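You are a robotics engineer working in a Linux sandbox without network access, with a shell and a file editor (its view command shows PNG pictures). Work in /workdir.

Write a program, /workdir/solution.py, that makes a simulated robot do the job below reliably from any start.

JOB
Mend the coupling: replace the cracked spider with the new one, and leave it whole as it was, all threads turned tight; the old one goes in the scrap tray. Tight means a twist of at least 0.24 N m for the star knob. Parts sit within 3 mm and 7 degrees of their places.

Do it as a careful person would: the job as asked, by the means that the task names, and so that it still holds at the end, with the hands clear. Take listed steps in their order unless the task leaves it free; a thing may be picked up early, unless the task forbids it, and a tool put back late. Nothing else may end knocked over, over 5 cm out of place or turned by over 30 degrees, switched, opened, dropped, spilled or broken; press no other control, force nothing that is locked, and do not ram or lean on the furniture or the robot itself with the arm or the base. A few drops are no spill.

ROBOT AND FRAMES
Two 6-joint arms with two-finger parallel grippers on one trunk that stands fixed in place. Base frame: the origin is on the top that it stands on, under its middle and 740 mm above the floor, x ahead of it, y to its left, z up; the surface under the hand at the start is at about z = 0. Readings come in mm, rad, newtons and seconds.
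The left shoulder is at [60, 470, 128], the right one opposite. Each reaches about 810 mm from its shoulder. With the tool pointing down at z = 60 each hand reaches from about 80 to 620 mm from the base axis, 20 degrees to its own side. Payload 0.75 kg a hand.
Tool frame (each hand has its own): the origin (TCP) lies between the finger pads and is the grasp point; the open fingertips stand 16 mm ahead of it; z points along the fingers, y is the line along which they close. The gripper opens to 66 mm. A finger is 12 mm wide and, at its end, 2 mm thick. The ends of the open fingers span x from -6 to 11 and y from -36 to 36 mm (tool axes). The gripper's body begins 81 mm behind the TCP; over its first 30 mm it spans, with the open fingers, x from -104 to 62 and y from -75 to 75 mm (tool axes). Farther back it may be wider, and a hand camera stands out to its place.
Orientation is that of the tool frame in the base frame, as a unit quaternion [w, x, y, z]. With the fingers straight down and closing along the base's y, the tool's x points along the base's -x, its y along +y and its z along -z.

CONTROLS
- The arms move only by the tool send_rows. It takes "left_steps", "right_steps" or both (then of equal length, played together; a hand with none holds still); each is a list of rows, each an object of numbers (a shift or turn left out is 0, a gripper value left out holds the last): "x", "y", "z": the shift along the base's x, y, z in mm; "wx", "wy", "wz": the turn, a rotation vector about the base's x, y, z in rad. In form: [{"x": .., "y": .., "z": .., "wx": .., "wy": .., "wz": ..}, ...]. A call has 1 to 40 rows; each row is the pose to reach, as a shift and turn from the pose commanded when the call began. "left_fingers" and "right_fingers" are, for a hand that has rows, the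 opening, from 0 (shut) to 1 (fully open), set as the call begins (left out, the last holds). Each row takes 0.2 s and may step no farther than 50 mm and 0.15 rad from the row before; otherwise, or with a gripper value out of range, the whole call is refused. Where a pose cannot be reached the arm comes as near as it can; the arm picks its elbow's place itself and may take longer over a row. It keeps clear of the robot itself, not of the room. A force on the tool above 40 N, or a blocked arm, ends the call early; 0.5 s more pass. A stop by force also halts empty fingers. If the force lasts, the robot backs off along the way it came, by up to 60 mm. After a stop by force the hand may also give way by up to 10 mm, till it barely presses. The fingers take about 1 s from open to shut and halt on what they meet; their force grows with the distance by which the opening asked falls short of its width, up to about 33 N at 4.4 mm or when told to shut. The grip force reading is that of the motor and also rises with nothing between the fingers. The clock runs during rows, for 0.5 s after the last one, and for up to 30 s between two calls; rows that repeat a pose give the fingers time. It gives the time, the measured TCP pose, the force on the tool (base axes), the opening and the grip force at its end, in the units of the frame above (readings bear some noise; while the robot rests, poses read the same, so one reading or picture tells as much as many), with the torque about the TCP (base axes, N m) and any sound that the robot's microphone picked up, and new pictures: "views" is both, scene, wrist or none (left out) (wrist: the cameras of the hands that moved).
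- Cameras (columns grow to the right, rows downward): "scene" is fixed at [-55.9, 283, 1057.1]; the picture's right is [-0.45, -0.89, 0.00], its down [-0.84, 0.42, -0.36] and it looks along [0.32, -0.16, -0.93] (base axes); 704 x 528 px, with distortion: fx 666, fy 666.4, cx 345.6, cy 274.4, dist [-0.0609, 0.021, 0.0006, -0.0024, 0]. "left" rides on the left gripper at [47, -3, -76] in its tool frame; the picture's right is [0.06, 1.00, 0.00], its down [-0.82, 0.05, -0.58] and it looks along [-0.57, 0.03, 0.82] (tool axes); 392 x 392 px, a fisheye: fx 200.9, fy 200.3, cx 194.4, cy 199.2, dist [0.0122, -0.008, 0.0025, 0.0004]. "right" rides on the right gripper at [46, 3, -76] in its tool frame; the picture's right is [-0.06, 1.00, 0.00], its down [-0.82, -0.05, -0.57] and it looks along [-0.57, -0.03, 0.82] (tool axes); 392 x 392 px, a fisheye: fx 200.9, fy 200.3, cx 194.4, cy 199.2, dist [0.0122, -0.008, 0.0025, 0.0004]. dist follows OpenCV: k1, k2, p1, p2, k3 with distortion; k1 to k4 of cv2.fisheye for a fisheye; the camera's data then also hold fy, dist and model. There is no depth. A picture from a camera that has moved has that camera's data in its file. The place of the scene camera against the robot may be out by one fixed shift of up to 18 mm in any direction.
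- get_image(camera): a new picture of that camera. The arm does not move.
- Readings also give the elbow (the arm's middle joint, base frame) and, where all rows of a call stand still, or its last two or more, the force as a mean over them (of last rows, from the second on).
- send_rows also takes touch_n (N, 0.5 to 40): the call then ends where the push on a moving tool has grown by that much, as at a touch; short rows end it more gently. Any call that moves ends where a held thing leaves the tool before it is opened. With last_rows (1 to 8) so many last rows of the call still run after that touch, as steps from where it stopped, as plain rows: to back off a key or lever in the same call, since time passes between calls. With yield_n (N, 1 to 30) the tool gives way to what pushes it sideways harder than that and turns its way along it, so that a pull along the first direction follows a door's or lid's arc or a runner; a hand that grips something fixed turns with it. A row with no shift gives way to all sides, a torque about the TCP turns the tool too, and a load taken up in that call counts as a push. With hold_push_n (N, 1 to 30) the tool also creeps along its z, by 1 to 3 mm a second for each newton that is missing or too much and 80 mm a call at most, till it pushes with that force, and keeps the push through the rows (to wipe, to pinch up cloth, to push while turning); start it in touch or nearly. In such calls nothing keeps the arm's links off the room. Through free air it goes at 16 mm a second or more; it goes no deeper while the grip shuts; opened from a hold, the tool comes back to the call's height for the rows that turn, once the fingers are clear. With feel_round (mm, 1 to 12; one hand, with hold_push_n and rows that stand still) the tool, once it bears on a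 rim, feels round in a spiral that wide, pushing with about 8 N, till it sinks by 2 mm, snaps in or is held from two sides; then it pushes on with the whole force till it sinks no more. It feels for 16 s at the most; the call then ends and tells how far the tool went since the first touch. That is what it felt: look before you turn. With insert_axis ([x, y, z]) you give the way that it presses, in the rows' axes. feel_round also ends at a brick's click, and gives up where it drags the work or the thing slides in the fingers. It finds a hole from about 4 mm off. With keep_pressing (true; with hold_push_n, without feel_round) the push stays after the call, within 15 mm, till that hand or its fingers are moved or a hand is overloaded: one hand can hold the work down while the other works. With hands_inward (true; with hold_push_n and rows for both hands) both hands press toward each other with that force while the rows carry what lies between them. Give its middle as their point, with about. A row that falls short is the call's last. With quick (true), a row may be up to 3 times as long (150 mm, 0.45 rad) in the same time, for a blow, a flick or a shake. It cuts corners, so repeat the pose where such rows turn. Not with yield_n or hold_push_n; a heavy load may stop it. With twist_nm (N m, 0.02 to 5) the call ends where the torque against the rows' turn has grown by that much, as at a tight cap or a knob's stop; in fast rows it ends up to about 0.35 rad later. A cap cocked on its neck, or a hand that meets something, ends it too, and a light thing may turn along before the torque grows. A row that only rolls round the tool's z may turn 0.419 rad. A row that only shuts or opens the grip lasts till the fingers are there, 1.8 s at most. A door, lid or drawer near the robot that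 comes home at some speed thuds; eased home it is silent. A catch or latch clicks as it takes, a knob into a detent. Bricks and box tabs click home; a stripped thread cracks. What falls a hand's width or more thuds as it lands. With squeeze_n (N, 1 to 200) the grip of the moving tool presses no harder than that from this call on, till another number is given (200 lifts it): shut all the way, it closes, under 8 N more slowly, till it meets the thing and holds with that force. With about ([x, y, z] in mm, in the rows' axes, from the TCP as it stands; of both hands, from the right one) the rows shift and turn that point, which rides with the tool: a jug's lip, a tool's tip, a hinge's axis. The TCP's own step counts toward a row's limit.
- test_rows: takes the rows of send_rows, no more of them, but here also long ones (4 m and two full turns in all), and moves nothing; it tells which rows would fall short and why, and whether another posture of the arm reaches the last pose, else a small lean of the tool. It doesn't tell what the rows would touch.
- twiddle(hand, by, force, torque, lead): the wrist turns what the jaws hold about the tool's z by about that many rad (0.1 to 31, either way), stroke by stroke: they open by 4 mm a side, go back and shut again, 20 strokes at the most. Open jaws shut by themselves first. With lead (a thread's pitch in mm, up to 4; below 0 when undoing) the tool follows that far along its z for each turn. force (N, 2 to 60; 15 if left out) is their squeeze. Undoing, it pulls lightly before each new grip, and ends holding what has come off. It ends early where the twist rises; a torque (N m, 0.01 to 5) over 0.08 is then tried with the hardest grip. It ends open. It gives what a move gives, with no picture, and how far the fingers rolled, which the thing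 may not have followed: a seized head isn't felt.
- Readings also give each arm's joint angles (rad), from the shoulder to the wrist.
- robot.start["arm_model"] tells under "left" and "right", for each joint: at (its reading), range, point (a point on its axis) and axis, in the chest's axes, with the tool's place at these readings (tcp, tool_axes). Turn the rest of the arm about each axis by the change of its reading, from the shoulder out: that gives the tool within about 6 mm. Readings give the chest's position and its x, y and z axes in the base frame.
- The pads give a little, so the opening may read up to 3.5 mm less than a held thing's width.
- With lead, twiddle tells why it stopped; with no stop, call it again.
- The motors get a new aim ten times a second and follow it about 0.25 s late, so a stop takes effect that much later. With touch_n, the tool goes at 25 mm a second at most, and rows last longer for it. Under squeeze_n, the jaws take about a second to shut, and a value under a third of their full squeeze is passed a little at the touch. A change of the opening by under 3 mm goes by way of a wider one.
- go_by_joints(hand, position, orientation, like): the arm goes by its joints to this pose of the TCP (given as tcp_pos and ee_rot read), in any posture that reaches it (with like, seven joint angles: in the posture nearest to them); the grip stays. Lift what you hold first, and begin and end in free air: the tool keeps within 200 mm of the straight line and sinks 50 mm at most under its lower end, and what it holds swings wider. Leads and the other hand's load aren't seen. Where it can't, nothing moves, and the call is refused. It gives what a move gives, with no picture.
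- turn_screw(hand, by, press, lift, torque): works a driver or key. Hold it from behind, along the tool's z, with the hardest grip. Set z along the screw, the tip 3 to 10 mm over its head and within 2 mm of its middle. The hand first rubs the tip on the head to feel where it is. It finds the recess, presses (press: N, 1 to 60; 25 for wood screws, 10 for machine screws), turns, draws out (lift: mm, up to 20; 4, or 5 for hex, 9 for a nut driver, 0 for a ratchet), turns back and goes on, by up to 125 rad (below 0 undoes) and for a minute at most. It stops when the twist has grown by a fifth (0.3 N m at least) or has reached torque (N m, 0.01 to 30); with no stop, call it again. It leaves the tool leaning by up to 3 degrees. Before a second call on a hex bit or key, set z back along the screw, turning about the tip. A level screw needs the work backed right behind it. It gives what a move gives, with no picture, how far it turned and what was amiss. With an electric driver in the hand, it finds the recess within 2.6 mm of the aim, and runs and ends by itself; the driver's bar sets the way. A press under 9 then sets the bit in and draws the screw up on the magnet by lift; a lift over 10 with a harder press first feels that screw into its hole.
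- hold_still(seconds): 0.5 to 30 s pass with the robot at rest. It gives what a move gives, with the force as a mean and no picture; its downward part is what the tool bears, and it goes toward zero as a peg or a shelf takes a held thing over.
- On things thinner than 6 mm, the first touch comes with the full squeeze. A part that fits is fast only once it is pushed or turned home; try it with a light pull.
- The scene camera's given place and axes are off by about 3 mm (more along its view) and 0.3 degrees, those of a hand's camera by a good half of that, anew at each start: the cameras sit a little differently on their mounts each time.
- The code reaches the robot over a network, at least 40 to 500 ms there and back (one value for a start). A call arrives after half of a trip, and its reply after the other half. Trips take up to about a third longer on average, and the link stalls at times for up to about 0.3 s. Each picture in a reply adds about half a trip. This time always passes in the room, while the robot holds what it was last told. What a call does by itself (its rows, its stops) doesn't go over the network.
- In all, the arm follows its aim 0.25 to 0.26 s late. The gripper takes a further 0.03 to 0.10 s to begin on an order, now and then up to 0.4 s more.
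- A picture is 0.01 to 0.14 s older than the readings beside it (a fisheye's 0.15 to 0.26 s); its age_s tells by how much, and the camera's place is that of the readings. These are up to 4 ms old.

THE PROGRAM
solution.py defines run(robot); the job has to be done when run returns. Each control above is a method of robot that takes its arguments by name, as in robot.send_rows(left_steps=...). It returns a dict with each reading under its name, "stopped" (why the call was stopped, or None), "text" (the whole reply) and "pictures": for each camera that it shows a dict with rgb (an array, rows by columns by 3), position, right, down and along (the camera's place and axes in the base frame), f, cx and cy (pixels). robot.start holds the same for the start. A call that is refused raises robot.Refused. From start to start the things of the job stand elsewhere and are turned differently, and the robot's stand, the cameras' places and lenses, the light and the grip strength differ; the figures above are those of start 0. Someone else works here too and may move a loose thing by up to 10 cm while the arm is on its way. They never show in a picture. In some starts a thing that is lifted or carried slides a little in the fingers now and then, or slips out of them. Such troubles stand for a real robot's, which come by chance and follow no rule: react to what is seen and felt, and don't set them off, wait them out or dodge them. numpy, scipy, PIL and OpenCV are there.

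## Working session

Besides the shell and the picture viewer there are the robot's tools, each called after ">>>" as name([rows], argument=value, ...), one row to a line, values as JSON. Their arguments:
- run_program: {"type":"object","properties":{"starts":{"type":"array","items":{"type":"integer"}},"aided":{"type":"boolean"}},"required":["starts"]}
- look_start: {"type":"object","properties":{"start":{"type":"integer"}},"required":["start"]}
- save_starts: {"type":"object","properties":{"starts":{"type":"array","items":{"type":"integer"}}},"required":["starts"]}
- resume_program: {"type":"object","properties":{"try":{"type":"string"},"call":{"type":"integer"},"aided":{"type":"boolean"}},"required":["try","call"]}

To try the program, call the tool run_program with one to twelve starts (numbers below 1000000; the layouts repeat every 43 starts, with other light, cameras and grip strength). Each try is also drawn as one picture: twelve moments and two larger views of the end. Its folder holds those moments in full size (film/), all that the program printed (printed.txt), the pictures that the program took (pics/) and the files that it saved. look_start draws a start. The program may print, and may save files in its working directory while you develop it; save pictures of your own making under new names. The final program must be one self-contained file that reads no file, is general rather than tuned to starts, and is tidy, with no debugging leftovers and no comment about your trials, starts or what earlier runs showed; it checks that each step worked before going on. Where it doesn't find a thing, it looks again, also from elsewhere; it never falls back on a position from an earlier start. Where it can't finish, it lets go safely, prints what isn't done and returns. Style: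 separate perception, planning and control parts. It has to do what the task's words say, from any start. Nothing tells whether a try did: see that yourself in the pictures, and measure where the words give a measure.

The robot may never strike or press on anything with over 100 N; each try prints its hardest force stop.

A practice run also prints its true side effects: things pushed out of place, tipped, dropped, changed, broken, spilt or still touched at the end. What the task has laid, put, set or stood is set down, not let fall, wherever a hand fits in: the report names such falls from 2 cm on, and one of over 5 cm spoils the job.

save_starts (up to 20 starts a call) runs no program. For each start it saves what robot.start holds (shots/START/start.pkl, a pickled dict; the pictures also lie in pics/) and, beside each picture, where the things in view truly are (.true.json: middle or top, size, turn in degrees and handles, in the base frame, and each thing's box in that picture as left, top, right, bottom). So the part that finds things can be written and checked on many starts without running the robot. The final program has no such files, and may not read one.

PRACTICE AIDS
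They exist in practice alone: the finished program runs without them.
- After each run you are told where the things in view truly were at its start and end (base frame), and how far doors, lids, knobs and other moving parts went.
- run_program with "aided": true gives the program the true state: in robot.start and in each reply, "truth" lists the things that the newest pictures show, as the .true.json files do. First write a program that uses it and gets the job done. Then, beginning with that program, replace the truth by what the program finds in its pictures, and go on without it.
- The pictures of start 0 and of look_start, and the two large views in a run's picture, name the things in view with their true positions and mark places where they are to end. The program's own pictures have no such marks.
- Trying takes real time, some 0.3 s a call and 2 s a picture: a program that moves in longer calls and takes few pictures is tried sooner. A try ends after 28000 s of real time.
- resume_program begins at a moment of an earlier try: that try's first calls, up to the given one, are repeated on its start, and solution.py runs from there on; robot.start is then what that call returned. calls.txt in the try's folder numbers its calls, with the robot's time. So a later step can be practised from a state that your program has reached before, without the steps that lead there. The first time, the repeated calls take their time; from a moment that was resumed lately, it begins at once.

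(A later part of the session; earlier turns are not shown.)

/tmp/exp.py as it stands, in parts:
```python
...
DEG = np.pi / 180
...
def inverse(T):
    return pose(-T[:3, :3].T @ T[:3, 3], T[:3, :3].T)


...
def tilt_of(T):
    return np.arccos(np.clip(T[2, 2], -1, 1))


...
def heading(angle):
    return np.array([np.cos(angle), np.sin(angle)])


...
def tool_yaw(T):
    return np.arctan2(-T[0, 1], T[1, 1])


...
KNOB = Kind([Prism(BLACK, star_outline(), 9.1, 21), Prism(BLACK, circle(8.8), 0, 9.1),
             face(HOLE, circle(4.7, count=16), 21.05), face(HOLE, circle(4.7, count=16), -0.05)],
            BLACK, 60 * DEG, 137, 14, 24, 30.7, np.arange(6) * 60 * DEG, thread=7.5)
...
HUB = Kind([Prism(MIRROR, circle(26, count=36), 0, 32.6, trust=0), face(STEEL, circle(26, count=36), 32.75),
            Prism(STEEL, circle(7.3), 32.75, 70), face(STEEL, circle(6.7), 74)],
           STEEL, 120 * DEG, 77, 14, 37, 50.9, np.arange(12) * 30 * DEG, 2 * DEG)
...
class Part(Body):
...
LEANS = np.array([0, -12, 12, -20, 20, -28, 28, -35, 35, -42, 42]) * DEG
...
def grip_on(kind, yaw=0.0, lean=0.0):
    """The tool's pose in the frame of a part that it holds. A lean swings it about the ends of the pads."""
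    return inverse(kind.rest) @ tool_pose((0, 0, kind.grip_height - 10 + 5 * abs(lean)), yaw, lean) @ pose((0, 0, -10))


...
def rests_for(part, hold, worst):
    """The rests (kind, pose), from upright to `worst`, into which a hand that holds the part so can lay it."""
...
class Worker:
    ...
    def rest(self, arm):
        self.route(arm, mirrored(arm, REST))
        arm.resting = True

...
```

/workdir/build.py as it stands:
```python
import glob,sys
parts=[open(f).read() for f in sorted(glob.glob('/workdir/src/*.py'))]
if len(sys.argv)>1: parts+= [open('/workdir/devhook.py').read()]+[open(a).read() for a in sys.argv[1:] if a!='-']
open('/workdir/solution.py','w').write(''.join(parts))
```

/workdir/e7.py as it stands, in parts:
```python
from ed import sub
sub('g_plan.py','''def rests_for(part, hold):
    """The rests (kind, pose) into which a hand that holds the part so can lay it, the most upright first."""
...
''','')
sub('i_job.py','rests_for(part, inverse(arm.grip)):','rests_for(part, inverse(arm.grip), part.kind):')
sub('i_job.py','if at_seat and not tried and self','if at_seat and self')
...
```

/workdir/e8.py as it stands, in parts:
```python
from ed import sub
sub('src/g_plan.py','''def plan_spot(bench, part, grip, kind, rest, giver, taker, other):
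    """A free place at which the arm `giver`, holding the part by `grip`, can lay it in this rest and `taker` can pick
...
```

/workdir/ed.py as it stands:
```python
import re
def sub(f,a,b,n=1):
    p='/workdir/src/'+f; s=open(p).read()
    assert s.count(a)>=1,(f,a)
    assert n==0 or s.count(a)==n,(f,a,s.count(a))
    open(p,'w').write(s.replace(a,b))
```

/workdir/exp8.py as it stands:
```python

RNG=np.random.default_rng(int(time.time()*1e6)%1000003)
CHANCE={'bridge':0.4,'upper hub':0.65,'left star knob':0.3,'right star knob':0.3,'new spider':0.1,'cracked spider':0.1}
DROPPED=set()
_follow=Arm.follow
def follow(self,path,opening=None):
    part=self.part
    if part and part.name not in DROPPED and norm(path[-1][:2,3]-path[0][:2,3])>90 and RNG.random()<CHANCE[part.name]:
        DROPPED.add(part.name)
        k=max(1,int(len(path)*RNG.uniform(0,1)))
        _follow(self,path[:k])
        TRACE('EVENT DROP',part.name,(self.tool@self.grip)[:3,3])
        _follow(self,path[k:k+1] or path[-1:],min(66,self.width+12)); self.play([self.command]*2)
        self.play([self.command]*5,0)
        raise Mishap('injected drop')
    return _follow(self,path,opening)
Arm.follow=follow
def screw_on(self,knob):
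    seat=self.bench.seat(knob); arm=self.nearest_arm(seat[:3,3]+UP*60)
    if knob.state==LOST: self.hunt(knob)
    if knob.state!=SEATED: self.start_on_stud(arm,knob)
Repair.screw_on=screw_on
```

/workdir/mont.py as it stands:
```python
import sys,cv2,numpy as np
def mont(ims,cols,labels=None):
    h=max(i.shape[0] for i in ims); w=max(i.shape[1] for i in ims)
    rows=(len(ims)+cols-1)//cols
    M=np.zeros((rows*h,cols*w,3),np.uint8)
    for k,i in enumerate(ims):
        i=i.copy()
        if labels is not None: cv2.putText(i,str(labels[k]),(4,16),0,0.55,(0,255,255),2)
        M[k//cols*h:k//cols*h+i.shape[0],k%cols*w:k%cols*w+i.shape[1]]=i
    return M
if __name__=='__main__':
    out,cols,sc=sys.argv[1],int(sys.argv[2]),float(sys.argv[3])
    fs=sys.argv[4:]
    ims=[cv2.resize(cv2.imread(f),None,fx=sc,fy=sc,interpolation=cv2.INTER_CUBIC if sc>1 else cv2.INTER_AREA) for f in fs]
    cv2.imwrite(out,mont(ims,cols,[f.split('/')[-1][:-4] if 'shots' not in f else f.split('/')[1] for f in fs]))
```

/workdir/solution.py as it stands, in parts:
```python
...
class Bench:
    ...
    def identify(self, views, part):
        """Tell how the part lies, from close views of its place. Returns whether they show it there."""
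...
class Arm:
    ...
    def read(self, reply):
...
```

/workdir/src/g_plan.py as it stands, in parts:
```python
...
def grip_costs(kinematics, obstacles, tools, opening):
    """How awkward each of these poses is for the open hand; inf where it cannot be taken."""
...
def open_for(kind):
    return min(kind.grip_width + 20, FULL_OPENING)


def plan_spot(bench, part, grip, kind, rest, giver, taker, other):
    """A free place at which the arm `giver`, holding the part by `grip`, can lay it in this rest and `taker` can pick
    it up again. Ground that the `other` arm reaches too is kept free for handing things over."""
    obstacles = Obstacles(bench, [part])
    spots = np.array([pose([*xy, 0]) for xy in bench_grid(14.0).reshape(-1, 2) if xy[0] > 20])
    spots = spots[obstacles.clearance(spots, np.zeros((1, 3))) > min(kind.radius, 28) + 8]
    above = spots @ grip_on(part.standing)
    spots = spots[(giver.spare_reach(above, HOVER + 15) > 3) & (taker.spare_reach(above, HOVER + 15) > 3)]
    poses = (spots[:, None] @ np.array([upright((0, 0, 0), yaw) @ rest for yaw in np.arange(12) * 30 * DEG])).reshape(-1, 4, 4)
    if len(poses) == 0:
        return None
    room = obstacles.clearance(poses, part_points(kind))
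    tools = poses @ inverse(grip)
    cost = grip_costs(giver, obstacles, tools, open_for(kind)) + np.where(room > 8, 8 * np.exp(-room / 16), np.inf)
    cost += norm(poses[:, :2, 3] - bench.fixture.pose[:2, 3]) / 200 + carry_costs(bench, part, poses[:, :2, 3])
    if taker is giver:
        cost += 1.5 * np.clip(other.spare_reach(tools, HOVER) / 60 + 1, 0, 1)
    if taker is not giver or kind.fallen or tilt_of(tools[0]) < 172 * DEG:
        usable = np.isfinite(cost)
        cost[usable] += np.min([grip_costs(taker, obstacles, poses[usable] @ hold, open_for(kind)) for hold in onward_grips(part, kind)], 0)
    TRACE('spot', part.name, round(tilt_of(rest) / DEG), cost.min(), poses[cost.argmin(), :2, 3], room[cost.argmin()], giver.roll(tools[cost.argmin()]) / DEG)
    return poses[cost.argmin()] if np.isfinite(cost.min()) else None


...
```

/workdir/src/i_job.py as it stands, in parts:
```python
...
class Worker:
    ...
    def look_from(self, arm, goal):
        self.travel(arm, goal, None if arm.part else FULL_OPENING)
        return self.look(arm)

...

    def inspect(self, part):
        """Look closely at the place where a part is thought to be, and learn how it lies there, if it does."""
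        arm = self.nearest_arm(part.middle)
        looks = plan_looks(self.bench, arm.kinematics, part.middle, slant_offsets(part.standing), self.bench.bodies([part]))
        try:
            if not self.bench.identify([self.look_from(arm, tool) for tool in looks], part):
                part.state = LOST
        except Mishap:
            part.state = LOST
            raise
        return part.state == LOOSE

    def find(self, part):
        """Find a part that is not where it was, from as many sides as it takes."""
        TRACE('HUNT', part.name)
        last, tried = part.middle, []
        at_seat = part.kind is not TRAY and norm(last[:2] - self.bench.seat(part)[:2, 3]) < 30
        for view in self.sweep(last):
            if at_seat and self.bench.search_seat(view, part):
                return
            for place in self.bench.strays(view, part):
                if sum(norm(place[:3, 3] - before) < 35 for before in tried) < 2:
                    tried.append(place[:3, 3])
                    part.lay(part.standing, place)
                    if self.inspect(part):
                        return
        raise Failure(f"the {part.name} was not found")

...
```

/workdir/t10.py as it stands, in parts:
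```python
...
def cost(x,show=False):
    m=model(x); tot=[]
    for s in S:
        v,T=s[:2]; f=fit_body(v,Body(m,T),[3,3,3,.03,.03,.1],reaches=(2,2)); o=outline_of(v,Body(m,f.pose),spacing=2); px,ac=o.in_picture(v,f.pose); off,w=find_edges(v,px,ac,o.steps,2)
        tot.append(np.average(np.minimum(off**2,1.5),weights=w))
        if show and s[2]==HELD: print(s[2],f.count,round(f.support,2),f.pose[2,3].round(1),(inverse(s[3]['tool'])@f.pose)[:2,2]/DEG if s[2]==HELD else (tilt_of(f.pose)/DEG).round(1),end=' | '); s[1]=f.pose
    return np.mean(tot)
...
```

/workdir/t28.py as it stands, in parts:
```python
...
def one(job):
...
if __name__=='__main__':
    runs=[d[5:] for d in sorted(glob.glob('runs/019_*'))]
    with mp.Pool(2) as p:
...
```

```bash
cd /workdir && sed -i "s#sub('src/#sub('#" e8.py && python3 e8.py && time python3 t28.py 0
```

```text
0  hub 114 at [103. -83.] looks 2: r0 >90 r42 >0 r0 >0 l0 (2s)
0  hub 114 at [ -38. -181.] looks 3: r28 STRAIN0.05 >90 r42 >0 r0 >0 l0 (2s)
0 knob 50 at [  38. -139.] looks 3: r28 >50 r0 >0 r0 (3s)
0 knob 180 at [  46. -157.] looks 3: r0 >180 r42 >90 r0 STRAIN0.04 >50 r0 >0 r0 (6s)
10  hub 90 at [85. 50.] looks 3: r12 >90 r42 >0 r0 (2s)
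10  hub 114 at [107.  77.] looks 2: l0 >90 l42 >0 l0 >0 r0 (2s)
10 knob 50 at [ 133. -341.] looks 1: r12 >50 r12 >0 r0 (3s)
10 knob 90 at [ 39. 286.] looks 3: l0 >50 l0 STRAIN0.06 >0 l0 >0 r0 (3s)
2  hub 114 at [112.  54.] looks 3: l0 >90 l42 >0 l0 >0 r0 (2s)
2  hub 90 at [-88.  77.] looks 3: l12 >90 l42 >0 l0 >0 r0 (2s)
2 knob 180 at [-79.  16.] looks 3: r20 >180 r42 STRAIN0.02 >90 r0 STRAIN0.03 >50 r0 >0 r0 (6s)
2 knob 180 at [109.  24.] looks 3: r12 >180 r42 >180 r42 >180 r42 >180 r42 >180 r42 >180 r42 >180 r42 >180 r42 >180 r42 >180 FAIL the right star knob could not be brought within reach (22s)
39  hub 114 at [-107. -132.] looks 3: r12 >90 r42 >0 r0 (2s)
39  hub 90 at [-145.  -28.] looks 2: l12 >90 l42 >0 l0 >0 r0 (3s)
39 knob 180 at [ 133. -125.] looks 1: r28 >180 r42 >90 r12 STRAIN0.16 >50 r0 >0 r0 (4s)
39 knob 50 at [-148.   11.] looks 2: l0 >0 l0 >0 r0 (2s)
4  hub 114 at [-41. 206.] looks 2: l0 >90 l42 >0 l0 (2s)
4  hub 114 at [-220.   19.] looks 2: l28 >90 l42 >0 l0 (2s)
4 knob 90 at [-221.   40.] looks 2: l0 >50 l0 >0 l0 (3s)
4 knob 50 at [202.  52.] looks 2: FAIL neither hand can get at the right star knob (0s)
41  hub 114 at [  -2. -132.] looks 3: r35 STRAIN0.10 >90 r42 >0 r0 >0 l0 (2s)
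41  hub 114 at [-122.   -2.] looks 2: l20 >90 l42 >0 l0 (1s)
41 knob 180 at [ -52. -142.] looks 3: r28 >180 r42 >90 r0 STRAIN0.04 >50 r0 >0 r0 (5s)
41 knob 50 at [  40. -148.] looks 3: r20 >50 r12 >0 r0 (3s)
42  hub 90 at [ 248. -348.] looks 3: r0 >90 r42 >0 r0 >0 l0 (2s)
42  hub 114 at [-155.    1.] looks 2: l20 >90 l42 >0 l0 (2s)
42 knob 180 at [ 85. 195.] looks 2: l0 >180 l42 >90 l0 >50 l12 >0 l0 >0 r0 (5s)
42 knob 50 at [-121.   46.] looks 3: l0 >0 r0 (1s)
5  hub 114 at [ -80. -130.] looks 3: l12 >90 l42 >0 l0 (1s)
5  hub 114 at [195. -68.] looks 0: l20 >90 l42 >0 l0 (1s)
5 knob 180 at [ -59. -247.] looks 3: r0 >180 r42 >90 r0 >50 r0 >0 r0 >0 l0 (5s)
5 knob 50 at [-231.  -23.] looks 2: l12 >50 l12 >0 l0 (2s)
6  hub 114 at [137. 122.] looks 2: l12 >90 l42 >0 l0 >0 r0 (3s)
6  hub 90 at [ 13. 202.] looks 3: l12 >90 l42 >0 l0 >0 r0 (3s)
6 knob 90 at [ 199. -127.] looks 1: FAIL neither hand can get at the right star knob (0s)
6 knob 90 at [-23. 181.] looks 3: l0 >50 l0 >0 l0 >0 r0 (4s)
7  hub 90 at [-78. 159.] looks 3: l12 >90 l42 STRAIN0.05 >0 l0 >0 r0 (2s)
7  hub 114 at [199. -31.] looks 1: r20 >90 r42 >0 r0 (2s)
7 knob 180 at [305. -12.] looks 0: r42 >180 r42 >180 r42 >180 r42 >180 r42 >180 r42 >180 r42 >180 r42 >180 r42 >180 r42 >180 FAIL the right star knob could not be brought within reach (16s)
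7 knob 180 at [ 105. -116.] looks 3: r0 >180 r42 >90 r12 >50 r0 >0 r0 (4s)
8  hub 114 at [91. 67.] looks 2: l12 STRAIN0.05 >90 l42 >0 l0 (2s)
8  hub 114 at [ -26. -118.] looks 3: r42 >90 r42 >0 r12 >0 l0 (2s)
8 knob 180 at [ 84. -17.] looks 1: l12 STRAIN0.05 >180 l42 >90 l0 >50 l0 >0 l0 >0 r0 (4s)
8 knob 50 at [-49. 122.] looks 3: FAIL neither hand can get at the right star knob (0s)
9  hub 90 at [  83. -136.] looks 3: r28 >90 r42 >0 r0 (1s)
9  hub 90 at [-114.  -39.] looks 3: r42 >0 r0 (1s)
9 knob 180 at [-97.  50.] looks 3: l42 STRAIN0.03 >90 l12 STRAIN0.05 >50 l0 >0 l0 >0 r0 (5s)
9 knob 180 at [ 32. 143.] looks 2: l35 STRAIN0.09 >180 l42 >90 l0 >50 l12 >0 l0 >0 r0 (7s)
real	1m27.001s
user	2m40.065s
sys	0m3.135s
```

```bash
cd /workdir && cat > t29.py <<'EOF'
from dev import *
p=Part('k',KNOB)
for kind in p.kinds[1:]:
    print('kind',round(tilt_of(kind.rest)/DEG))
    for lean in LEANS:
        for yaw in kind.grip_yaws[:2]:
            hold=grip_on(kind,yaw,lean)
            r=[(round(tilt_of(k.rest)/DEG),round(np.arcsin((rest@hold)[:3,2]@np.r_[heading(tool_yaw(rest@hold)),0])/DEG)) for k,rest in rests_for(p,hold,kind)]
            if len(r)>1: print('  lean',round(lean/DEG),'yaw',round(yaw/DEG),r)
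p=Part('k',HUB)
for kind in p.kinds[1:]:
    print('kind',round(tilt_of(kind.rest)/DEG))
    for lean in LEANS:
        for yaw in kind.grip_yaws[:2]:
            hold=grip_on(kind,yaw,lean)
            r=[(round(tilt_of(k.rest)/DEG),round(np.arcsin((rest@hold)[:3,2]@np.r_[heading(tool_yaw(rest@hold)),0])/DEG)) for k,rest in rests_for(p,hold,kind)]
            if len(r)>1: print('  lean',round(lean/DEG),'yaw',round(yaw/DEG),r)
EOF
python3 t29.py
```

```text
kind 50
  lean 0 yaw 0 [(0, 50), (50, 0)]
  lean -12 yaw 0 [(0, 38), (50, -12)]
  lean 12 yaw 180 [(0, -38), (50, 12)]
  lean -20 yaw 0 [(0, 30), (50, -20)]
  lean 20 yaw 180 [(0, -30), (50, 20)]
  lean -28 yaw 0 [(0, 22), (50, -28)]
  lean 28 yaw 180 [(0, -22), (50, 28)]
  lean -35 yaw 0 [(0, 15), (50, -35)]
  lean 35 yaw 180 [(0, -15), (50, 35)]
  lean -42 yaw 0 [(0, 8), (50, -42)]
  lean 42 yaw 180 [(0, -8), (50, 42)]
kind 90
  lean 0 yaw 0 [(50, 40), (90, 0)]
  lean 0 yaw 180 [(50, -40), (90, 0)]
  lean -12 yaw 0 [(50, 28), (90, -12)]
  lean 12 yaw 0 [(50, 52), (90, 12)]
  lean 12 yaw 180 [(50, -28), (90, 12)]
  lean -20 yaw 0 [(50, 20), (90, -20)]
  lean 20 yaw 180 [(50, -20), (90, 20)]
  lean -28 yaw 0 [(50, 12), (90, -28)]
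  lean 28 yaw 180 [(50, -12), (90, 28)]
  lean -35 yaw 0 [(50, 5), (90, -35)]
  lean 35 yaw 180 [(50, -5), (90, 35)]
  lean -42 yaw 0 [(0, 48), (50, -2), (90, -42)]
  lean 42 yaw 180 [(50, 2), (90, 42)]
kind 180
  lean -42 yaw 0 [(90, 48), (180, -42)]
  lean -42 yaw 60 [(90, 48), (180, -42)]
kind 90
  lean -42 yaw 0 [(0, 48), (90, -42)]
kind 114
  lean 0 yaw 0 [(90, 25), (114, 0)]
  lean 0 yaw 180 [(90, -25), (114, 0)]
  lean -12 yaw 0 [(90, 13), (114, -12)]
  lean -12 yaw 180 [(90, -37), (114, -12)]
  lean 12 yaw 0 [(90, 37), (114, 12)]
  lean 12 yaw 180 [(90, -13), (114, 12)]
  lean -20 yaw 0 [(90, 5), (114, -20)]
  lean -20 yaw 180 [(90, -45), (114, -20)]
  lean 20 yaw 0 [(90, 45), (114, 20)]
  lean 20 yaw 180 [(90, -5), (114, 20)]
  lean -28 yaw 0 [(90, -3), (114, -28)]
  lean 28 yaw 0 [(90, 53), (114, 28)]
  lean 28 yaw 180 [(90, 3), (114, 28)]
  lean -35 yaw 0 [(90, -10), (114, -35)]
  lean 35 yaw 180 [(90, 10), (114, 35)]
  lean -42 yaw 0 [(90, -17), (114, -42)]
  lean 42 yaw 180 [(90, 17), (114, 42)]
```

```bash
cd /workdir && cat > t30.py <<'EOF'
import t28,dev,sys,glob
from dev import *
L=[]
dev.TRACE=lambda *a:L.append(a)
runs=[d[5:] for d in sorted(glob.glob('runs/019_*'))]
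i=[r[9:] for r in runs].index(sys.argv[1])
print(t28.one((runs[i],i))[-1][:200])
np.set_printoptions(precision=2,suppress=True)
for a in [a for a in L if a[0] in('fetch','hold','spot')][-14:]: print(*a)
EOF
python3 t30.py 2
```

```text
2 knob 180 at [109.  24.] looks 3: r12 >180 r42 >180 r42 >180 r42 >180 r42 >180 r42 >180 r42 >180 r42 >180 r42 >180 r42 >180 FAIL the right star knob could not be brought within reach (21s)
spot right star knob 90 inf [  18.95 -294.  ] 20.7876 -102.74708259167852
spot right star knob 180 1.6576263554972386 [ 384. -294.] 78.30079 -28.005983438660405
fetch right star knob [inf, 1.51, inf, 0.04]
hold right -1.278340587571762e-15 42.0 0.6691306063588582
spot right star knob 90 inf [  18.95 -294.  ] 20.7876 -102.74708259167852
spot right star knob 180 1.6576263554972386 [ 384. -294.] 78.30079 -28.005983438660405
fetch right star knob [inf, 1.51, inf, 0.04]
hold right -1.278340587571762e-15 42.0 0.6691306063588582
spot right star knob 90 inf [  18.95 -294.  ] 20.7876 -102.74708259167852
spot right star knob 180 1.6576263554972386 [ 384. -294.] 78.30079 -28.005983438660405
fetch right star knob [inf, 1.51, inf, 0.04]
hold right -1.278340587571762e-15 42.0 0.6691306063588582
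spot right star knob 90 inf [  18.95 -294.  ] 20.7876 -102.74708259167852
spot right star knob 180 1.6576263554972386 [ 384. -294.] 78.30079 -28.005983438660405
```

```bash
cd /workdir && cat > e8.py <<'EOF'
from ed import sub
sub('g_plan.py','''        usable = np.isfinite(cost)
        cost[usable] += np.min([grip_costs(taker, obstacles, poses[usable] @ hold, open_for(kind)) for hold in wanted], 0)
''','''        usable = np.isfinite(cost)
        alike = poses[usable] @ inverse(rest) @ kind.rest
        cost[usable] += np.min([grip_costs(taker, obstacles, alike @ hold, open_for(kind)) for hold in wanted], 0)
''')
EOF
python3 e8.py && time python3 t28.py 0 | grep -v "hub.*>0 [lr]0 ([0-9]s)" | cut -c1-170
```

```text
0 knob 50 at [  38. -139.] looks 3: r28 >50 r0 >0 r0 (3s)
0 knob 180 at [  46. -157.] looks 3: r0 >180 r42 >90 r0 STRAIN0.04 >50 r0 >0 r0 (5s)
10 knob 50 at [ 133. -341.] looks 1: r12 >50 r12 >0 r0 (3s)
10 knob 90 at [ 39. 286.] looks 3: l0 >50 l0 STRAIN0.06 >0 l0 >0 r0 (3s)
2 knob 180 at [-79.  16.] looks 3: r20 >180 r42 >90 r0 STRAIN0.03 >50 r0 >0 r0 (6s)
2 knob 180 at [109.  24.] looks 3: r12 >180 r42 >90 r0 STRAIN0.03 >50 r0 >0 r0 (6s)
39 knob 180 at [ 133. -125.] looks 1: r28 >180 r42 >90 r12 >50 r0 >0 r0 (4s)
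39 knob 50 at [-148.   11.] looks 2: l0 >0 l0 >0 r0 (2s)
4 knob 90 at [-221.   40.] looks 2: l0 >50 l0 >0 l0 (3s)
4 knob 50 at [202.  52.] looks 2: FAIL neither hand can get at the right star knob (0s)
41 knob 180 at [ -52. -142.] looks 3: r28 >180 r42 >90 r0 STRAIN0.04 >50 r0 >0 r0 (5s)
41 knob 50 at [  40. -148.] looks 3: r20 >50 r12 >0 r0 (3s)
42 knob 180 at [ 85. 195.] looks 2: l0 >180 l42 >90 l0 >50 l0 >0 l0 >0 r0 (5s)
42 knob 50 at [-121.   46.] looks 3: l0 >0 r0 (1s)
5 knob 180 at [ -59. -247.] looks 3: r0 >180 r42 >90 r0 >50 r0 >0 r0 >0 l0 (5s)
5 knob 50 at [-231.  -23.] looks 2: l12 >50 l12 >0 l0 (2s)
6 knob 90 at [ 199. -127.] looks 1: FAIL neither hand can get at the right star knob (0s)
6 knob 90 at [-23. 181.] looks 3: l0 >50 l0 >0 l0 >0 r0 (4s)
7 knob 180 at [305. -12.] looks 0: r42 >180 r42 >90 r12 >50 r0 >0 r0 (4s)
7 knob 180 at [ 105. -116.] looks 3: r0 >180 r42 >90 r12 >50 r0 >0 r0 (4s)
8 knob 180 at [ 84. -17.] looks 1: l12 STRAIN0.05 >180 l42 >90 l0 >50 l0 >0 l0 >0 r0 (4s)
8 knob 50 at [-49. 122.] looks 3: FAIL neither hand can get at the right star knob (0s)
9 knob 180 at [-97.  50.] looks 3: l42 STRAIN0.03 >90 l12 STRAIN0.05 >50 l0 >0 l0 >0 r0 (5s)
9 knob 180 at [ 32. 143.] looks 2: l35 STRAIN0.09 >180 l42 >90 l0 >50 r0 >0 r0 (6s)
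real	1m13.154s
user	2m9.359s
sys	0m2.309s
```

```bash
cd /workdir && cat > e8.py <<'EOF'
from ed import sub
sub('i_job.py','''    def inspect(self, part):''','''    def inspect(self, part, views=()):''')
sub('i_job.py','''            if not self.bench.identify([self.look_from(arm, tool) for tool in looks], part):''',
'''            close = [self.look_from(arm, tool) for tool in looks]
            if not self.bench.identify(close if len(close) > 1 else [*close, *views], part):''')
sub('i_job.py','''                    if self.inspect(part):
                        return''','''                    if self.inspect(part, [view]):
                        return''')
EOF
python3 e8.py && python3 build.py exp8.py && python3 -c "import ast;ast.parse(open('solution.py').read())" && mkdir -p bak/src_ctx7a && cp src/*.py bak/src_ctx7a/ && cat summ.py tr.sh
```

```text
import sys,glob,re
for d in sorted(glob.glob(f'/workdir/runs/{sys.argv[1]}*'),key=lambda d:int(d.split('start')[1])):
    L=open(d+'/trace.txt').read().split('\n'); print('==',d.split('/')[-1],[l for l in L if ' F [' in l][:1], 'last:',[l for l in L if 'STEP' in l][-1:][0][:60] if any('STEP' in l for l in L) else '')
    for i,l in enumerate(L):
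        if re.search('MISHAP|HUNT|EVENT',l) and 'torque grew' not in l and 'thread' not in l: print('   ',l[:int(sys.argv[2]) if len(sys.argv)>2 else 150])
        if 'FAILED' in l: print('   ',l[:100],[x for x in L[i:] if x and not x.startswith((' ','['))][-1:])
#!/bin/bash
# tr.sh run from to [exclude-regex] [width]
awk -v a=$2 -v b=$3 '{ if (match($0,/^\[[0-9]+\]/)) n=substr($0,2,RLENGTH-2)+0; if (n>=a && n<=b) print }' /workdir/runs/$1/trace.txt | grep -v -E "${4:-settle|register|  sink}" | cut -c1-${5:-170}
```

>>> run_program(starts=[0,2,4,5,7,8,10,12,14,17,19,22], aided=true)

```text
start 0: the program ran to its end; ended at 958 s after 472 calls; force stops 0; side effects: none; picture: runs/020_start0/film.png
truly, at the start (base frame, mm): new spider middle [340.0, 231.0, 8.0], turned 11.0 degrees; upper hub middle [245.0, 50.0, 114.0], turned -90.0 degrees; bearing bridge middle [245.0, 50.0, 131.0], turned -90.0 degrees; star knob middle [245.0, 125.0, 148.0], turned -90.0 degrees; star knob middle [245.0, -25.0, 148.0], turned -90.0 degrees; cracked spider middle [245.0, 50.0, 83.0], turned -90.0 degrees; scrap tray top [345.0, -200.0, 4.0], turned -94.0 degrees; scrap tray middle [345.0, -200.0, 15.0], turned -94.0 degrees; leaflet middle [525.0, 298.0, 133.0], turned -93.0 degrees; inner plate middle [305.0, -400.0, 16.0], turned -89.0 degrees; inner plate middle [365.0, -400.0, 16.0], turned -92.0 degrees; plate rest middle [365.0, -400.0, 7.0], turned -90.0 degrees
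truly, at the end (base frame, mm): new spider middle [245.0, 50.0, 83.0], turned 90.0 degrees; upper hub middle [245.0, 50.0, 114.0], turned -89.0 degrees; bearing bridge middle [244.0, 51.0, 131.0], turned -90.0 degrees; star knob middle [245.0, 125.0, 154.0], turned 79.0 degrees; star knob middle [245.0, -25.0, 154.0], turned 146.0 degrees; cracked spider middle [344.0, -200.0, 12.0], turned 16.0 degrees; scrap tray top [345.0, -200.0, 4.0], turned -94.0 degrees; inner plate middle [305.0, -400.0, 16.0], turned -89.0 degrees; pin link middle [210.0, -505.0, 23.0], turned -93.0 degrees; inner plate middle [365.0, -400.0, 16.0], turned -92.0 degrees; plate rest middle [365.0, -400.0, 7.0], turned -90.0 degrees; inner plate middle [425.0, -400.0, 16.0], turned -89.0 degrees; pin link middle [210.0, -635.0, 23.0], turned -86.0 degrees; bush link middle [415.0, -520.0, 14.0], turned -88.0 degrees; leaflet middle [525.0, 298.0, 133.0], turned -93.0 degrees; scrap tray middle [345.0, -200.0, 15.0], turned -94.0 degrees
The coupling is mended.

start 2: the program ran to its end; ended at 698 s after 301 calls; force stops 0; side effects: none; picture: runs/020_start2/film.png
truly, at the start (base frame, mm): new spider middle [221.0, 182.0, 8.0], turned 168.0 degrees; upper hub middle [245.0, -50.0, 114.0], turned -90.0 degrees; bearing bridge middle [245.0, -50.0, 131.0], turned -90.0 degrees; star knob middle [245.0, 25.0, 148.0], turned -90.0 degrees; star knob middle [245.0, -125.0, 148.0], turned -90.0 degrees; cracked spider middle [245.0, -50.0, 83.0], turned -90.0 degrees; scrap tray top [223.0, -220.0, 4.0], turned 14.0 degrees; scrap tray middle [223.0, -220.0, 15.0], turned 14.0 degrees; leaflet middle [489.0, 229.0, 133.0], turned -84.0 degrees; inner plate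 middle [305.0, -500.0, 16.0], turned -89.0 degrees; inner plate middle [365.0, -500.0, 16.0], turned -92.0 degrees; plate rest middle [365.0, -500.0, 7.0], turned -90.0 degrees; inner plate middle [425.0, -500.0, 16.0], turned -89.0 degrees
truly, at the end (base frame, mm): new spider middle [268.0, 218.0, 8.0], turned 172.0 degrees; upper hub middle [362.0, -44.0, 29.0], turned -53.0 degrees; bearing bridge middle [330.0, -55.0, 6.0], turned -92.0 degrees; star knob middle [223.0, 89.0, 11.0], turned -26.0 degrees; star knob middle [424.0, -71.0, 13.0], turned 45.0 degrees; cracked spider middle [244.0, -50.0, 83.0], turned -90.0 degrees; scrap tray top [223.0, -220.0, 4.0], turned 14.0 degrees; leaflet middle [489.0, 229.0, 133.0], turned -84.0 degrees; scrap tray middle [223.0, -220.0, 15.0], turned 14.0 degrees
Stopped, as the right arm was stopped: right hand out of reach, approached as far as the arm can. Not done: take off the upper hub; put the cracked spider in the scrap tray; fit the new spider; fit the upper hub; fit the bridge; screw the left star knob tight; screw the right star knob tight; move the hands clear.

start 4: the program ran to its end; ended at 879 s after 429 calls; force stops 0; side effects: none; picture: runs/020_start4/film.png
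truly, at the start (base frame, mm): new spider middle [420.0, 54.0, 8.0], turned 158.0 degrees; upper hub middle [295.0, 100.0, 114.0], turned -90.0 degrees; bearing bridge middle [295.0, 100.0, 131.0], turned -90.0 degrees; star knob middle [295.0, 175.0, 148.0], turned -90.0 degrees; star knob middle [295.0, 25.0, 148.0], turned -90.0 degrees; cracked spider middle [295.0, 100.0, 83.0], turned -90.0 degrees; scrap tray top [395.0, -150.0, 4.0], turned -94.0 degrees; pin link middle [260.0, -455.0, 23.0], turned -93.0 degrees; inner plate middle [355.0, -350.0, 16.0], turned -89.0 degrees; pin link middle [260.0, -585.0, 23.0], turned -86.0 degrees; inner plate middle [415.0, -350.0, 16.0], turned -92.0 degrees; bush link middle [465.0, -470.0, 14.0], turned -88.0 degrees; plate rest middle [415.0, -350.0, 7.0], turned -90.0 degrees; inner plate middle [475.0, -350.0, 16.0], turned -89.0 degrees; bush link middle [469.0, -600.0, 14.0], turned -94.0 degrees; pin cap middle [260.0, -705.0, 8.0], turned 90.0 degrees
truly, at the end (base frame, mm): new spider middle [295.0, 100.0, 83.0], turned 89.0 degrees; upper hub middle [294.0, 100.0, 114.0], turned 149.0 degrees; bearing bridge middle [295.0, 100.0, 131.0], turned -90.0 degrees; star knob middle [295.0, 175.0, 154.0], turned 30.0 degrees; star knob middle [300.0, 121.0, 149.0], turned 45.0 degrees; cracked spider middle [394.0, -151.0, 12.0], turned -165.0 degrees; scrap tray top [395.0, -150.0, 4.0], turned -94.0 degrees; pin link middle [260.0, -455.0, 23.0], turned -93.0 degrees; inner plate middle [355.0, -350.0, 16.0], turned -89.0 degrees; pin link middle [260.0, -585.0, 23.0], turned -86.0 degrees; inner plate middle [415.0, -350.0, 16.0], turned -92.0 degrees; plate rest middle [415.0, -350.0, 7.0], turned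 -90.0 degrees; bush link middle [465.0, -470.0, 14.0], turned -88.0 degrees; inner plate middle [475.0, -350.0, 16.0], turned -89.0 degrees; pin cap middle [260.0, -705.0, 8.0], turned 90.0 degrees; bush link middle [469.0, -600.0, 14.0], turned -94.0 degrees
Stopped, as neither hand can get at the right star knob. Not done: screw the right star knob tight; move the hands clear.

start 5: the program ran to its end; ended at 1310 s after 608 calls; force stops 0; side effects: none; picture: runs/020_start5/film.png
truly, at the start (base frame, mm): new spider middle [186.0, 90.0, 8.0], turned -154.0 degrees; upper hub middle [295.0, 100.0, 114.0], turned -90.0 degrees; bearing bridge middle [295.0, 100.0, 131.0], turned -90.0 degrees; star knob middle [295.0, 175.0, 148.0], turned -90.0 degrees; star knob middle [295.0, 25.0, 148.0], turned -90.0 degrees; cracked spider middle [295.0, 100.0, 83.0], turned -90.0 degrees; scrap tray top [395.0, -150.0, 4.0], turned -94.0 degrees; pin link middle [260.0, -455.0, 23.0], turned -93.0 degrees; inner plate middle [355.0, -350.0, 16.0], turned -89.0 degrees; pin link middle [260.0, -585.0, 23.0], turned -86.0 degrees; leaflet middle [527.0, 304.0, 133.0], turned -109.0 degrees; inner plate middle [415.0, -350.0, 16.0], turned -92.0 degrees; bush link middle [465.0, -470.0, 14.0], turned -88.0 degrees; plate rest middle [415.0, -350.0, 7.0], turned -90.0 degrees; inner plate middle [475.0, -350.0, 16.0], turned -89.0 degrees; bush link middle [469.0, -600.0, 14.0], turned -94.0 degrees
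truly, at the end (base frame, mm): new spider middle [295.0, 100.0, 83.0], turned -90.0 degrees; upper hub middle [295.0, 100.0, 114.0], turned -90.0 degrees; bearing bridge middle [295.0, 100.0, 131.0], turned -90.0 degrees; star knob middle [295.0, 175.0, 154.0], turned -90.0 degrees; star knob middle [295.0, 25.0, 154.0], turned 78.0 degrees; cracked spider middle [393.0, -153.0, 12.0], turned 176.0 degrees; scrap tray top [395.0, -150.0, 4.0], turned -94.0 degrees; pin link middle [260.0, -455.0, 23.0], turned -93.0 degrees; inner plate middle [355.0, -350.0, 16.0], turned -89.0 degrees; pin link middle [260.0, -585.0, 23.0], turned -86.0 degrees; inner plate middle [415.0, -350.0, 16.0], turned -92.0 degrees; plate rest middle [415.0, -350.0, 7.0], turned -90.0 degrees; bush link middle [465.0, -470.0, 14.0], turned -88.0 degrees; inner plate middle [475.0, -350.0, 16.0], turned -89.0 degrees; leaflet middle [527.0, 304.0, 133.0], turned -109.0 degrees; pin cap middle [260.0, -705.0, 8.0], turned 90.0 degrees
The coupling is mended.

start 7: the program ran to its end; ended at 640 s after 308 calls; force stops 0; side effects: none; picture: runs/020_start7/film.png
truly, at the start (base frame, mm): new spider middle [207.0, -3.0, 8.0], turned 108.0 degrees; upper hub middle [295.0, -50.0, 114.0], turned -90.0 degrees; bearing bridge middle [295.0, -50.0, 131.0], turned -90.0 degrees; star knob middle [295.0, 25.0, 148.0], turned -90.0 degrees; star knob middle [295.0, -125.0, 148.0], turned -90.0 degrees; cracked spider middle [295.0, -50.0, 83.0], turned -90.0 degrees; scrap tray top [395.0, -300.0, 4.0], turned -94.0 degrees; scrap tray middle [395.0, -300.0, 15.0], turned -94.0 degrees; leaflet middle [552.0, 223.0, 133.0], turned -96.0 degrees; inner plate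 middle [355.0, -500.0, 16.0], turned -89.0 degrees; inner plate middle [415.0, -500.0, 16.0], turned -92.0 degrees; plate rest middle [415.0, -500.0, 7.0], turned -90.0 degrees
truly, at the end (base frame, mm): new spider middle [295.0, -50.0, 83.0], turned 29.0 degrees; upper hub middle [294.0, -50.0, 114.0], turned -91.0 degrees; bearing bridge middle [323.0, -131.0, 50.0], turned 136.0 degrees; star knob middle [290.0, 178.0, 11.0], turned 31.0 degrees; star knob middle [145.0, -185.0, 11.0], turned -29.0 degrees; cracked spider middle [394.0, -300.0, 12.0], turned -163.0 degrees; scrap tray top [396.0, -300.0, 4.0], turned -94.0 degrees; inner plate middle [355.0, -500.0, 16.0], turned -89.0 degrees; pin link middle [260.0, -605.0, 23.0], turned -93.0 degrees; inner plate middle [415.0, -500.0, 16.0], turned -92.0 degrees; plate rest middle [415.0, -500.0, 7.0], turned -90.0 degrees; scrap tray middle [396.0, -300.0, 15.0], turned -94.0 degrees; inner plate middle [475.0, -500.0, 16.0], turned -89.0 degrees; pin link middle [260.0, -735.0, 23.0], turned -86.0 degrees; bush link middle [465.0, -620.0, 14.0], turned -88.0 degrees; leaflet middle [552.0, 223.0, 133.0], turned -96.0 degrees
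Stopped, as neither hand can get at the bridge. Not done: fit the bridge; screw the left star knob tight; screw the right star knob tight; move the hands clear.

start 8: the program ran to its end; ended at 1072 s after 554 calls; force stops 0; side effects: none; picture: runs/020_start8/film.png
truly, at the start (base frame, mm): new spider middle [252.0, 289.0, 8.0], turned -92.0 degrees; upper hub middle [245.0, 50.0, 114.0], turned -90.0 degrees; bearing bridge middle [245.0, 50.0, 131.0], turned -90.0 degrees; star knob middle [245.0, 125.0, 148.0], turned -90.0 degrees; star knob middle [245.0, -25.0, 148.0], turned -90.0 degrees; cracked spider middle [245.0, 50.0, 83.0], turned -90.0 degrees; scrap tray top [345.0, -200.0, 4.0], turned -94.0 degrees; leaflet middle [531.0, 246.0, 133.0], turned -87.0 degrees; scrap tray middle [345.0, -200.0, 15.0], turned -94.0 degrees
truly, at the end (base frame, mm): new spider middle [245.0, 50.0, 83.0], turned -151.0 degrees; upper hub middle [245.0, 49.0, 114.0], turned 149.0 degrees; bearing bridge middle [244.0, 50.0, 131.0], turned -90.0 degrees; star knob middle [84.0, 155.0, 11.0], turned 31.0 degrees; star knob middle [157.0, -168.0, 11.0], turned -120.0 degrees; cracked spider middle [343.0, -201.0, 12.0], turned 176.0 degrees; scrap tray top [345.0, -200.0, 4.0], turned -94.0 degrees; inner plate middle [305.0, -400.0, 16.0], turned -89.0 degrees; pin link middle [210.0, -505.0, 23.0], turned -93.0 degrees; inner plate middle [365.0, -400.0, 16.0], turned -92.0 degrees; plate rest middle [365.0, -400.0, 7.0], turned -90.0 degrees; inner plate middle [425.0, -400.0, 16.0], turned -89.0 degrees; pin link middle [210.0, -635.0, 23.0], turned -86.0 degrees; bush link middle [415.0, -520.0, 14.0], turned -88.0 degrees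; scrap tray middle [345.0, -200.0, 15.0], turned -94.0 degrees; pin cap middle [210.0, -755.0, 8.0], turned 90.0 degrees
Stopped, as the left arm was stopped: left hand out of reach, approached as far as the arm can. Not done: screw the left star knob tight; screw the right star knob tight; move the hands clear.

start 10: the program ran to its end; ended at 1891 s after 587 calls; force stops 4, the hardest at 43 N; side effects: none; picture: runs/020_start10/film.png
truly, at the start (base frame, mm): new spider middle [337.0, 252.0, 8.0], turned -142.0 degrees; upper hub middle [245.0, -50.0, 114.0], turned -90.0 degrees; bearing bridge middle [245.0, -50.0, 131.0], turned -90.0 degrees; star knob middle [245.0, 25.0, 148.0], turned -90.0 degrees; star knob middle [245.0, -125.0, 148.0], turned -90.0 degrees; cracked spider middle [245.0, -50.0, 83.0], turned -90.0 degrees; scrap tray top [345.0, -300.0, 4.0], turned -94.0 degrees; scrap tray middle [345.0, -300.0, 15.0], turned -94.0 degrees; leaflet middle [525.0, 181.0, 133.0], turned -91.0 degrees; inner plate middle [305.0, -500.0, 16.0], turned -89.0 degrees; inner plate middle [365.0, -500.0, 16.0], turned -92.0 degrees; plate rest middle [365.0, -500.0, 7.0], turned -90.0 degrees; inner plate middle [425.0, -500.0, 16.0], turned -89.0 degrees
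truly, at the end (base frame, mm): new spider middle [337.0, 252.0, 8.0], turned -142.0 degrees; upper hub middle [242.0, -8.0, 112.0], turned -85.0 degrees; bearing bridge middle [474.0, -128.0, 6.0], turned 180.0 degrees; star knob middle [175.0, 162.0, 16.0], turned 11.0 degrees; star knob middle [94.0, -261.0, 16.0], turned -123.0 degrees; cracked spider middle [245.0, -50.0, 83.0], turned -89.0 degrees; scrap tray top [345.0, -300.0, 4.0], turned -94.0 degrees; inner plate middle [305.0, -500.0, 16.0], turned -89.0 degrees; inner plate middle [365.0, -500.0, 16.0], turned -92.0 degrees; plate rest middle [365.0, -500.0, 7.0], turned -90.0 degrees; pin link middle [210.0, -605.0, 23.0], turned -93.0 degrees; scrap tray middle [345.0, -300.0, 15.0], turned -94.0 degrees; inner plate middle [425.0, -500.0, 16.0], turned -89.0 degrees; bush link middle [415.0, -620.0, 14.0], turned -88.0 degrees; pin link middle [210.0, -735.0, 23.0], turned -86.0 degrees
Stopped, as the left arm was stopped: left hand out of reach, approached as far as the arm can. Not done: take off the upper hub; put the cracked spider in the scrap tray; fit the new spider; fit the upper hub; fit the bridge; screw the left star knob tight; screw the right star knob tight; move the hands clear.

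start 12: the program ran to its end; ended at 904 s after 461 calls; force stops 0; side effects: none; picture: runs/020_start12/film.png
truly, at the start (base frame, mm): new spider middle [275.0, 291.0, 8.0], turned 40.0 degrees; upper hub middle [245.0, 50.0, 114.0], turned -90.0 degrees; bearing bridge middle [245.0, 50.0, 131.0], turned -90.0 degrees; star knob middle [245.0, 125.0, 148.0], turned -90.0 degrees; star knob middle [245.0, -25.0, 148.0], turned -90.0 degrees; cracked spider middle [245.0, 50.0, 83.0], turned -90.0 degrees; scrap tray top [345.0, -200.0, 4.0], turned -94.0 degrees; leaflet middle [515.0, 260.0, 133.0], turned -88.0 degrees; scrap tray middle [345.0, -200.0, 15.0], turned -94.0 degrees; inner plate middle [305.0, -400.0, 16.0], turned -89.0 degrees
truly, at the end (base frame, mm): new spider middle [245.0, 50.0, 83.0], turned 29.0 degrees; upper hub middle [245.0, 50.0, 114.0], turned 29.0 degrees; bearing bridge middle [245.0, 49.0, 131.0], turned -90.0 degrees; star knob middle [245.0, 125.0, 154.0], turned 139.0 degrees; star knob middle [245.0, -25.0, 154.0], turned -153.0 degrees; cracked spider middle [344.0, -200.0, 12.0], turned 15.0 degrees; scrap tray top [345.0, -200.0, 4.0], turned -94.0 degrees; inner plate middle [305.0, -400.0, 16.0], turned -89.0 degrees; pin link middle [210.0, -505.0, 23.0], turned -93.0 degrees; inner plate middle [365.0, -400.0, 16.0], turned -92.0 degrees; plate rest middle [365.0, -400.0, 7.0], turned -90.0 degrees; inner plate middle [425.0, -400.0, 16.0], turned -89.0 degrees; pin link middle [210.0, -635.0, 23.0], turned -86.0 degrees; bush link middle [415.0, -520.0, 14.0], turned -88.0 degrees; scrap tray middle [345.0, -200.0, 15.0], turned -94.0 degrees; leaflet middle [515.0, 260.0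, 133.0], turned -88.0 degrees
The coupling is mended.

start 14: the program ran to its end; ended at 918 s after 470 calls; force stops 0; side effects: none; picture: runs/020_start14/film.png
truly, at the start (base frame, mm): new spider middle [264.0, 176.0, 8.0], turned -114.0 degrees; upper hub middle [295.0, -50.0, 114.0], turned -90.0 degrees; bearing bridge middle [295.0, -50.0, 131.0], turned -90.0 degrees; star knob middle [295.0, 25.0, 148.0], turned -90.0 degrees; star knob middle [295.0, -125.0, 148.0], turned -90.0 degrees; cracked spider middle [295.0, -50.0, 83.0], turned -90.0 degrees; scrap tray top [395.0, -300.0, 4.0], turned -94.0 degrees; scrap tray middle [395.0, -300.0, 15.0], turned -94.0 degrees; inner plate middle [355.0, -500.0, 16.0], turned -89.0 degrees; inner plate middle [415.0, -500.0, 16.0], turned -92.0 degrees; plate rest middle [415.0, -500.0, 7.0], turned -90.0 degrees
truly, at the end (base frame, mm): new spider middle [295.0, -50.0, 83.0], turned -31.0 degrees; upper hub middle [295.0, -50.0, 114.0], turned 149.0 degrees; bearing bridge middle [295.0, -49.0, 131.0], turned -90.0 degrees; star knob middle [19.0, 352.0, 11.0], turned 79.0 degrees; star knob middle [155.0, -172.0, 13.0], turned -56.0 degrees; cracked spider middle [395.0, -301.0, 12.0], turned 176.0 degrees; scrap tray top [396.0, -300.0, 4.0], turned -94.0 degrees; inner plate middle [355.0, -500.0, 16.0], turned -89.0 degrees; pin link middle [260.0, -605.0, 23.0], turned -93.0 degrees; inner plate middle [415.0, -500.0, 16.0], turned -92.0 degrees; plate rest middle [415.0, -500.0, 7.0], turned -90.0 degrees; scrap tray middle [396.0, -300.0, 15.0], turned -94.0 degrees; inner plate middle [475.0, -500.0, 16.0], turned -89.0 degrees; pin link middle [260.0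, -735.0, 23.0], turned -86.0 degrees; bush link middle [465.0, -620.0, 14.0], turned -88.0 degrees
Stopped, as neither hand can get at the left star knob. Not done: screw the left star knob tight; screw the right star knob tight; move the hands clear.

start 17: the program ran to its end; ended at 1138 s after 539 calls; force stops 0; side effects: none; picture: runs/020_start17/film.png
truly, at the start (base frame, mm): new spider middle [356.0, 325.0, 8.0], turned 28.0 degrees; upper hub middle [295.0, 50.0, 114.0], turned -90.0 degrees; bearing bridge middle [295.0, 50.0, 131.0], turned -90.0 degrees; star knob middle [295.0, 125.0, 148.0], turned -90.0 degrees; star knob middle [295.0, -25.0, 148.0], turned -90.0 degrees; cracked spider middle [295.0, 50.0, 83.0], turned -90.0 degrees; scrap tray top [283.0, -123.0, 4.0], turned -4.0 degrees; pin link middle [260.0, -505.0, 23.0], turned -93.0 degrees; inner plate middle [355.0, -400.0, 16.0], turned -89.0 degrees; inner plate middle [415.0, -400.0, 16.0], turned -92.0 degrees; plate rest middle [415.0, -400.0, 7.0], turned -90.0 degrees; pin link middle [260.0, -635.0, 23.0], turned -86.0 degrees; bush link middle [465.0, -520.0, 14.0], turned -88.0 degrees; inner plate middle [475.0, -400.0, 16.0], turned -89.0 degrees; bush link middle [469.0, -650.0, 14.0], turned -94.0 degrees; leaflet middle [602.0, 244.0, 133.0], turned -85.0 degrees
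truly, at the end (base frame, mm): new spider middle [295.0, 50.0, 83.0], turned 30.0 degrees; upper hub middle [295.0, 50.0, 114.0], turned -90.0 degrees; bearing bridge middle [294.0, 49.0, 131.0], turned -90.0 degrees; star knob middle [295.0, 125.0, 154.0], turned -96.0 degrees; star knob middle [295.0, -25.0, 154.0], turned -155.0 degrees; cracked spider middle [282.0, -123.0, 12.0], turned 86.0 degrees; scrap tray top [283.0, -123.0, 4.0], turned -4.0 degrees; pin link middle [260.0, -505.0, 23.0], turned -93.0 degrees; inner plate middle [355.0, -400.0, 16.0], turned -89.0 degrees; inner plate middle [415.0, -400.0, 16.0], turned -92.0 degrees; plate rest middle [415.0, -400.0, 7.0], turned -90.0 degrees; pin link middle [260.0, -635.0, 23.0], turned -86.0 degrees; inner plate middle [475.0, -400.0, 16.0], turned -89.0 degrees; bush link middle [465.0, -520.0, 14.0], turned -88.0 degrees; scrap tray middle [283.0, -123.0, 15.0], turned -4.0 degrees; pin cap middle [260.0, -755.0, 8.0], turned 90.0 degrees
The coupling is mended.

start 19: the program ran to its end; ended at 1733 s after 846 calls; force stops 0; side effects: star knob on the floor; picture: runs/020_start19/film.png
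truly, at the start (base frame, mm): new spider middle [141.0, -18.0, 8.0], turned -177.0 degrees; upper hub middle [295.0, 0.0, 114.0], turned -90.0 degrees; bearing bridge middle [295.0, 0.0, 131.0], turned -90.0 degrees; star knob middle [295.0, 75.0, 148.0], turned -90.0 degrees; star knob middle [295.0, -75.0, 148.0], turned -90.0 degrees; cracked spider middle [295.0, 0.0, 83.0], turned -90.0 degrees; scrap tray top [395.0, -250.0, 4.0], turned -94.0 degrees; scrap tray middle [395.0, -250.0, 15.0], turned -94.0 degrees; leaflet middle [532.0, 262.0, 133.0], turned -83.0 degrees; inner plate middle [355.0, -450.0, 16.0], turned -89.0 degrees; inner plate middle [415.0, -450.0, 16.0], turned -92.0 degrees; plate rest middle [415.0, -450.0, 7.0], turned -90.0 degrees; inner plate middle [475.0, -450.0, 16.0], turned -89.0 degrees
truly, at the end (base frame, mm): new spider middle [295.0, 0.0, 83.0], turned -89.0 degrees; upper hub middle [295.0, 0.0, 114.0], turned 32.0 degrees; bearing bridge middle [295.0, 0.0, 131.0], turned -90.0 degrees; star knob middle [295.0, 75.0, 154.0], turned -98.0 degrees; star knob middle [-78.0, -756.0, -729.0], turned -109.0 degrees; cracked spider middle [395.0, -251.0, 12.0], turned -174.0 degrees; scrap tray top [396.0, -250.0, 4.0], turned -94.0 degrees; inner plate middle [355.0, -450.0, 16.0], turned -89.0 degrees; pin link middle [260.0, -555.0, 23.0], turned -93.0 degrees; inner plate middle [415.0, -450.0, 16.0], turned -92.0 degrees; plate rest middle [415.0, -450.0, 7.0], turned -90.0 degrees; inner plate middle [475.0, -450.0, 16.0], turned -89.0 degrees; scrap tray middle [396.0, -250.0, 15.0], turned -94.0 degrees; pin link middle [260.0, -685.0, 23.0], turned -86.0 degrees; bush link middle [465.0, -570.0, 14.0], turned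 -88.0 degrees; leaflet middle [532.0, 262.0, 133.0], turned -83.0 degrees
Stopped, as neither hand can get at the right star knob. Not done: screw the right star knob tight; move the hands clear.

start 22: the program ran to its end; ended at 871 s after 416 calls; force stops 0; side effects: none; picture: runs/020_start22/film.png
truly, at the start (base frame, mm): new spider middle [132.0, 230.0, 8.0], turned -74.0 degrees; upper hub middle [245.0, 50.0, 114.0], turned -90.0 degrees; bearing bridge middle [245.0, 50.0, 131.0], turned -90.0 degrees; star knob middle [245.0, 125.0, 148.0], turned -90.0 degrees; star knob middle [245.0, -25.0, 148.0], turned -90.0 degrees; cracked spider middle [245.0, 50.0, 83.0], turned -90.0 degrees; scrap tray top [345.0, -200.0, 4.0], turned -94.0 degrees; leaflet middle [473.0, 144.0, 133.0], turned -102.0 degrees; scrap tray middle [345.0, -200.0, 15.0], turned -94.0 degrees; inner plate middle [305.0, -400.0, 16.0], turned -89.0 degrees; inner plate middle [365.0, -400.0, 16.0], turned -92.0 degrees; plate rest middle [365.0, -400.0, 7.0], turned -90.0 degrees
truly, at the end (base frame, mm): new spider middle [245.0, 50.0, 83.0], turned -30.0 degrees; upper hub middle [245.0, 50.0, 114.0], turned -91.0 degrees; bearing bridge middle [245.0, 50.0, 131.0], turned -90.0 degrees; star knob middle [9.0, 58.0, 13.0], turned -91.0 degrees; star knob middle [160.0, -168.0, 11.0], turned -59.0 degrees; cracked spider middle [344.0, -202.0, 12.0], turned -64.0 degrees; scrap tray top [345.0, -200.0, 4.0], turned -94.0 degrees; inner plate middle [305.0, -400.0, 16.0], turned -89.0 degrees; pin link middle [210.0, -505.0, 23.0], turned -93.0 degrees; inner plate middle [365.0, -400.0, 16.0], turned -92.0 degrees; plate rest middle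 [365.0, -400.0, 7.0], turned -90.0 degrees; inner plate middle [425.0, -400.0, 16.0], turned -89.0 degrees; pin link middle [210.0, -635.0, 23.0], turned -86.0 degrees; bush link middle [415.0, -520.0, 14.0], turned -88.0 degrees; scrap tray middle [345.0, -200.0, 15.0], turned -94.0 degrees; bush link middle [419.0, -650.0, 14.0], turned -94.0 degrees
Stopped, as neither hand can get at the left star knob. Not done: screw the left star knob tight; screw the right star knob tight; move the hands clear.
```

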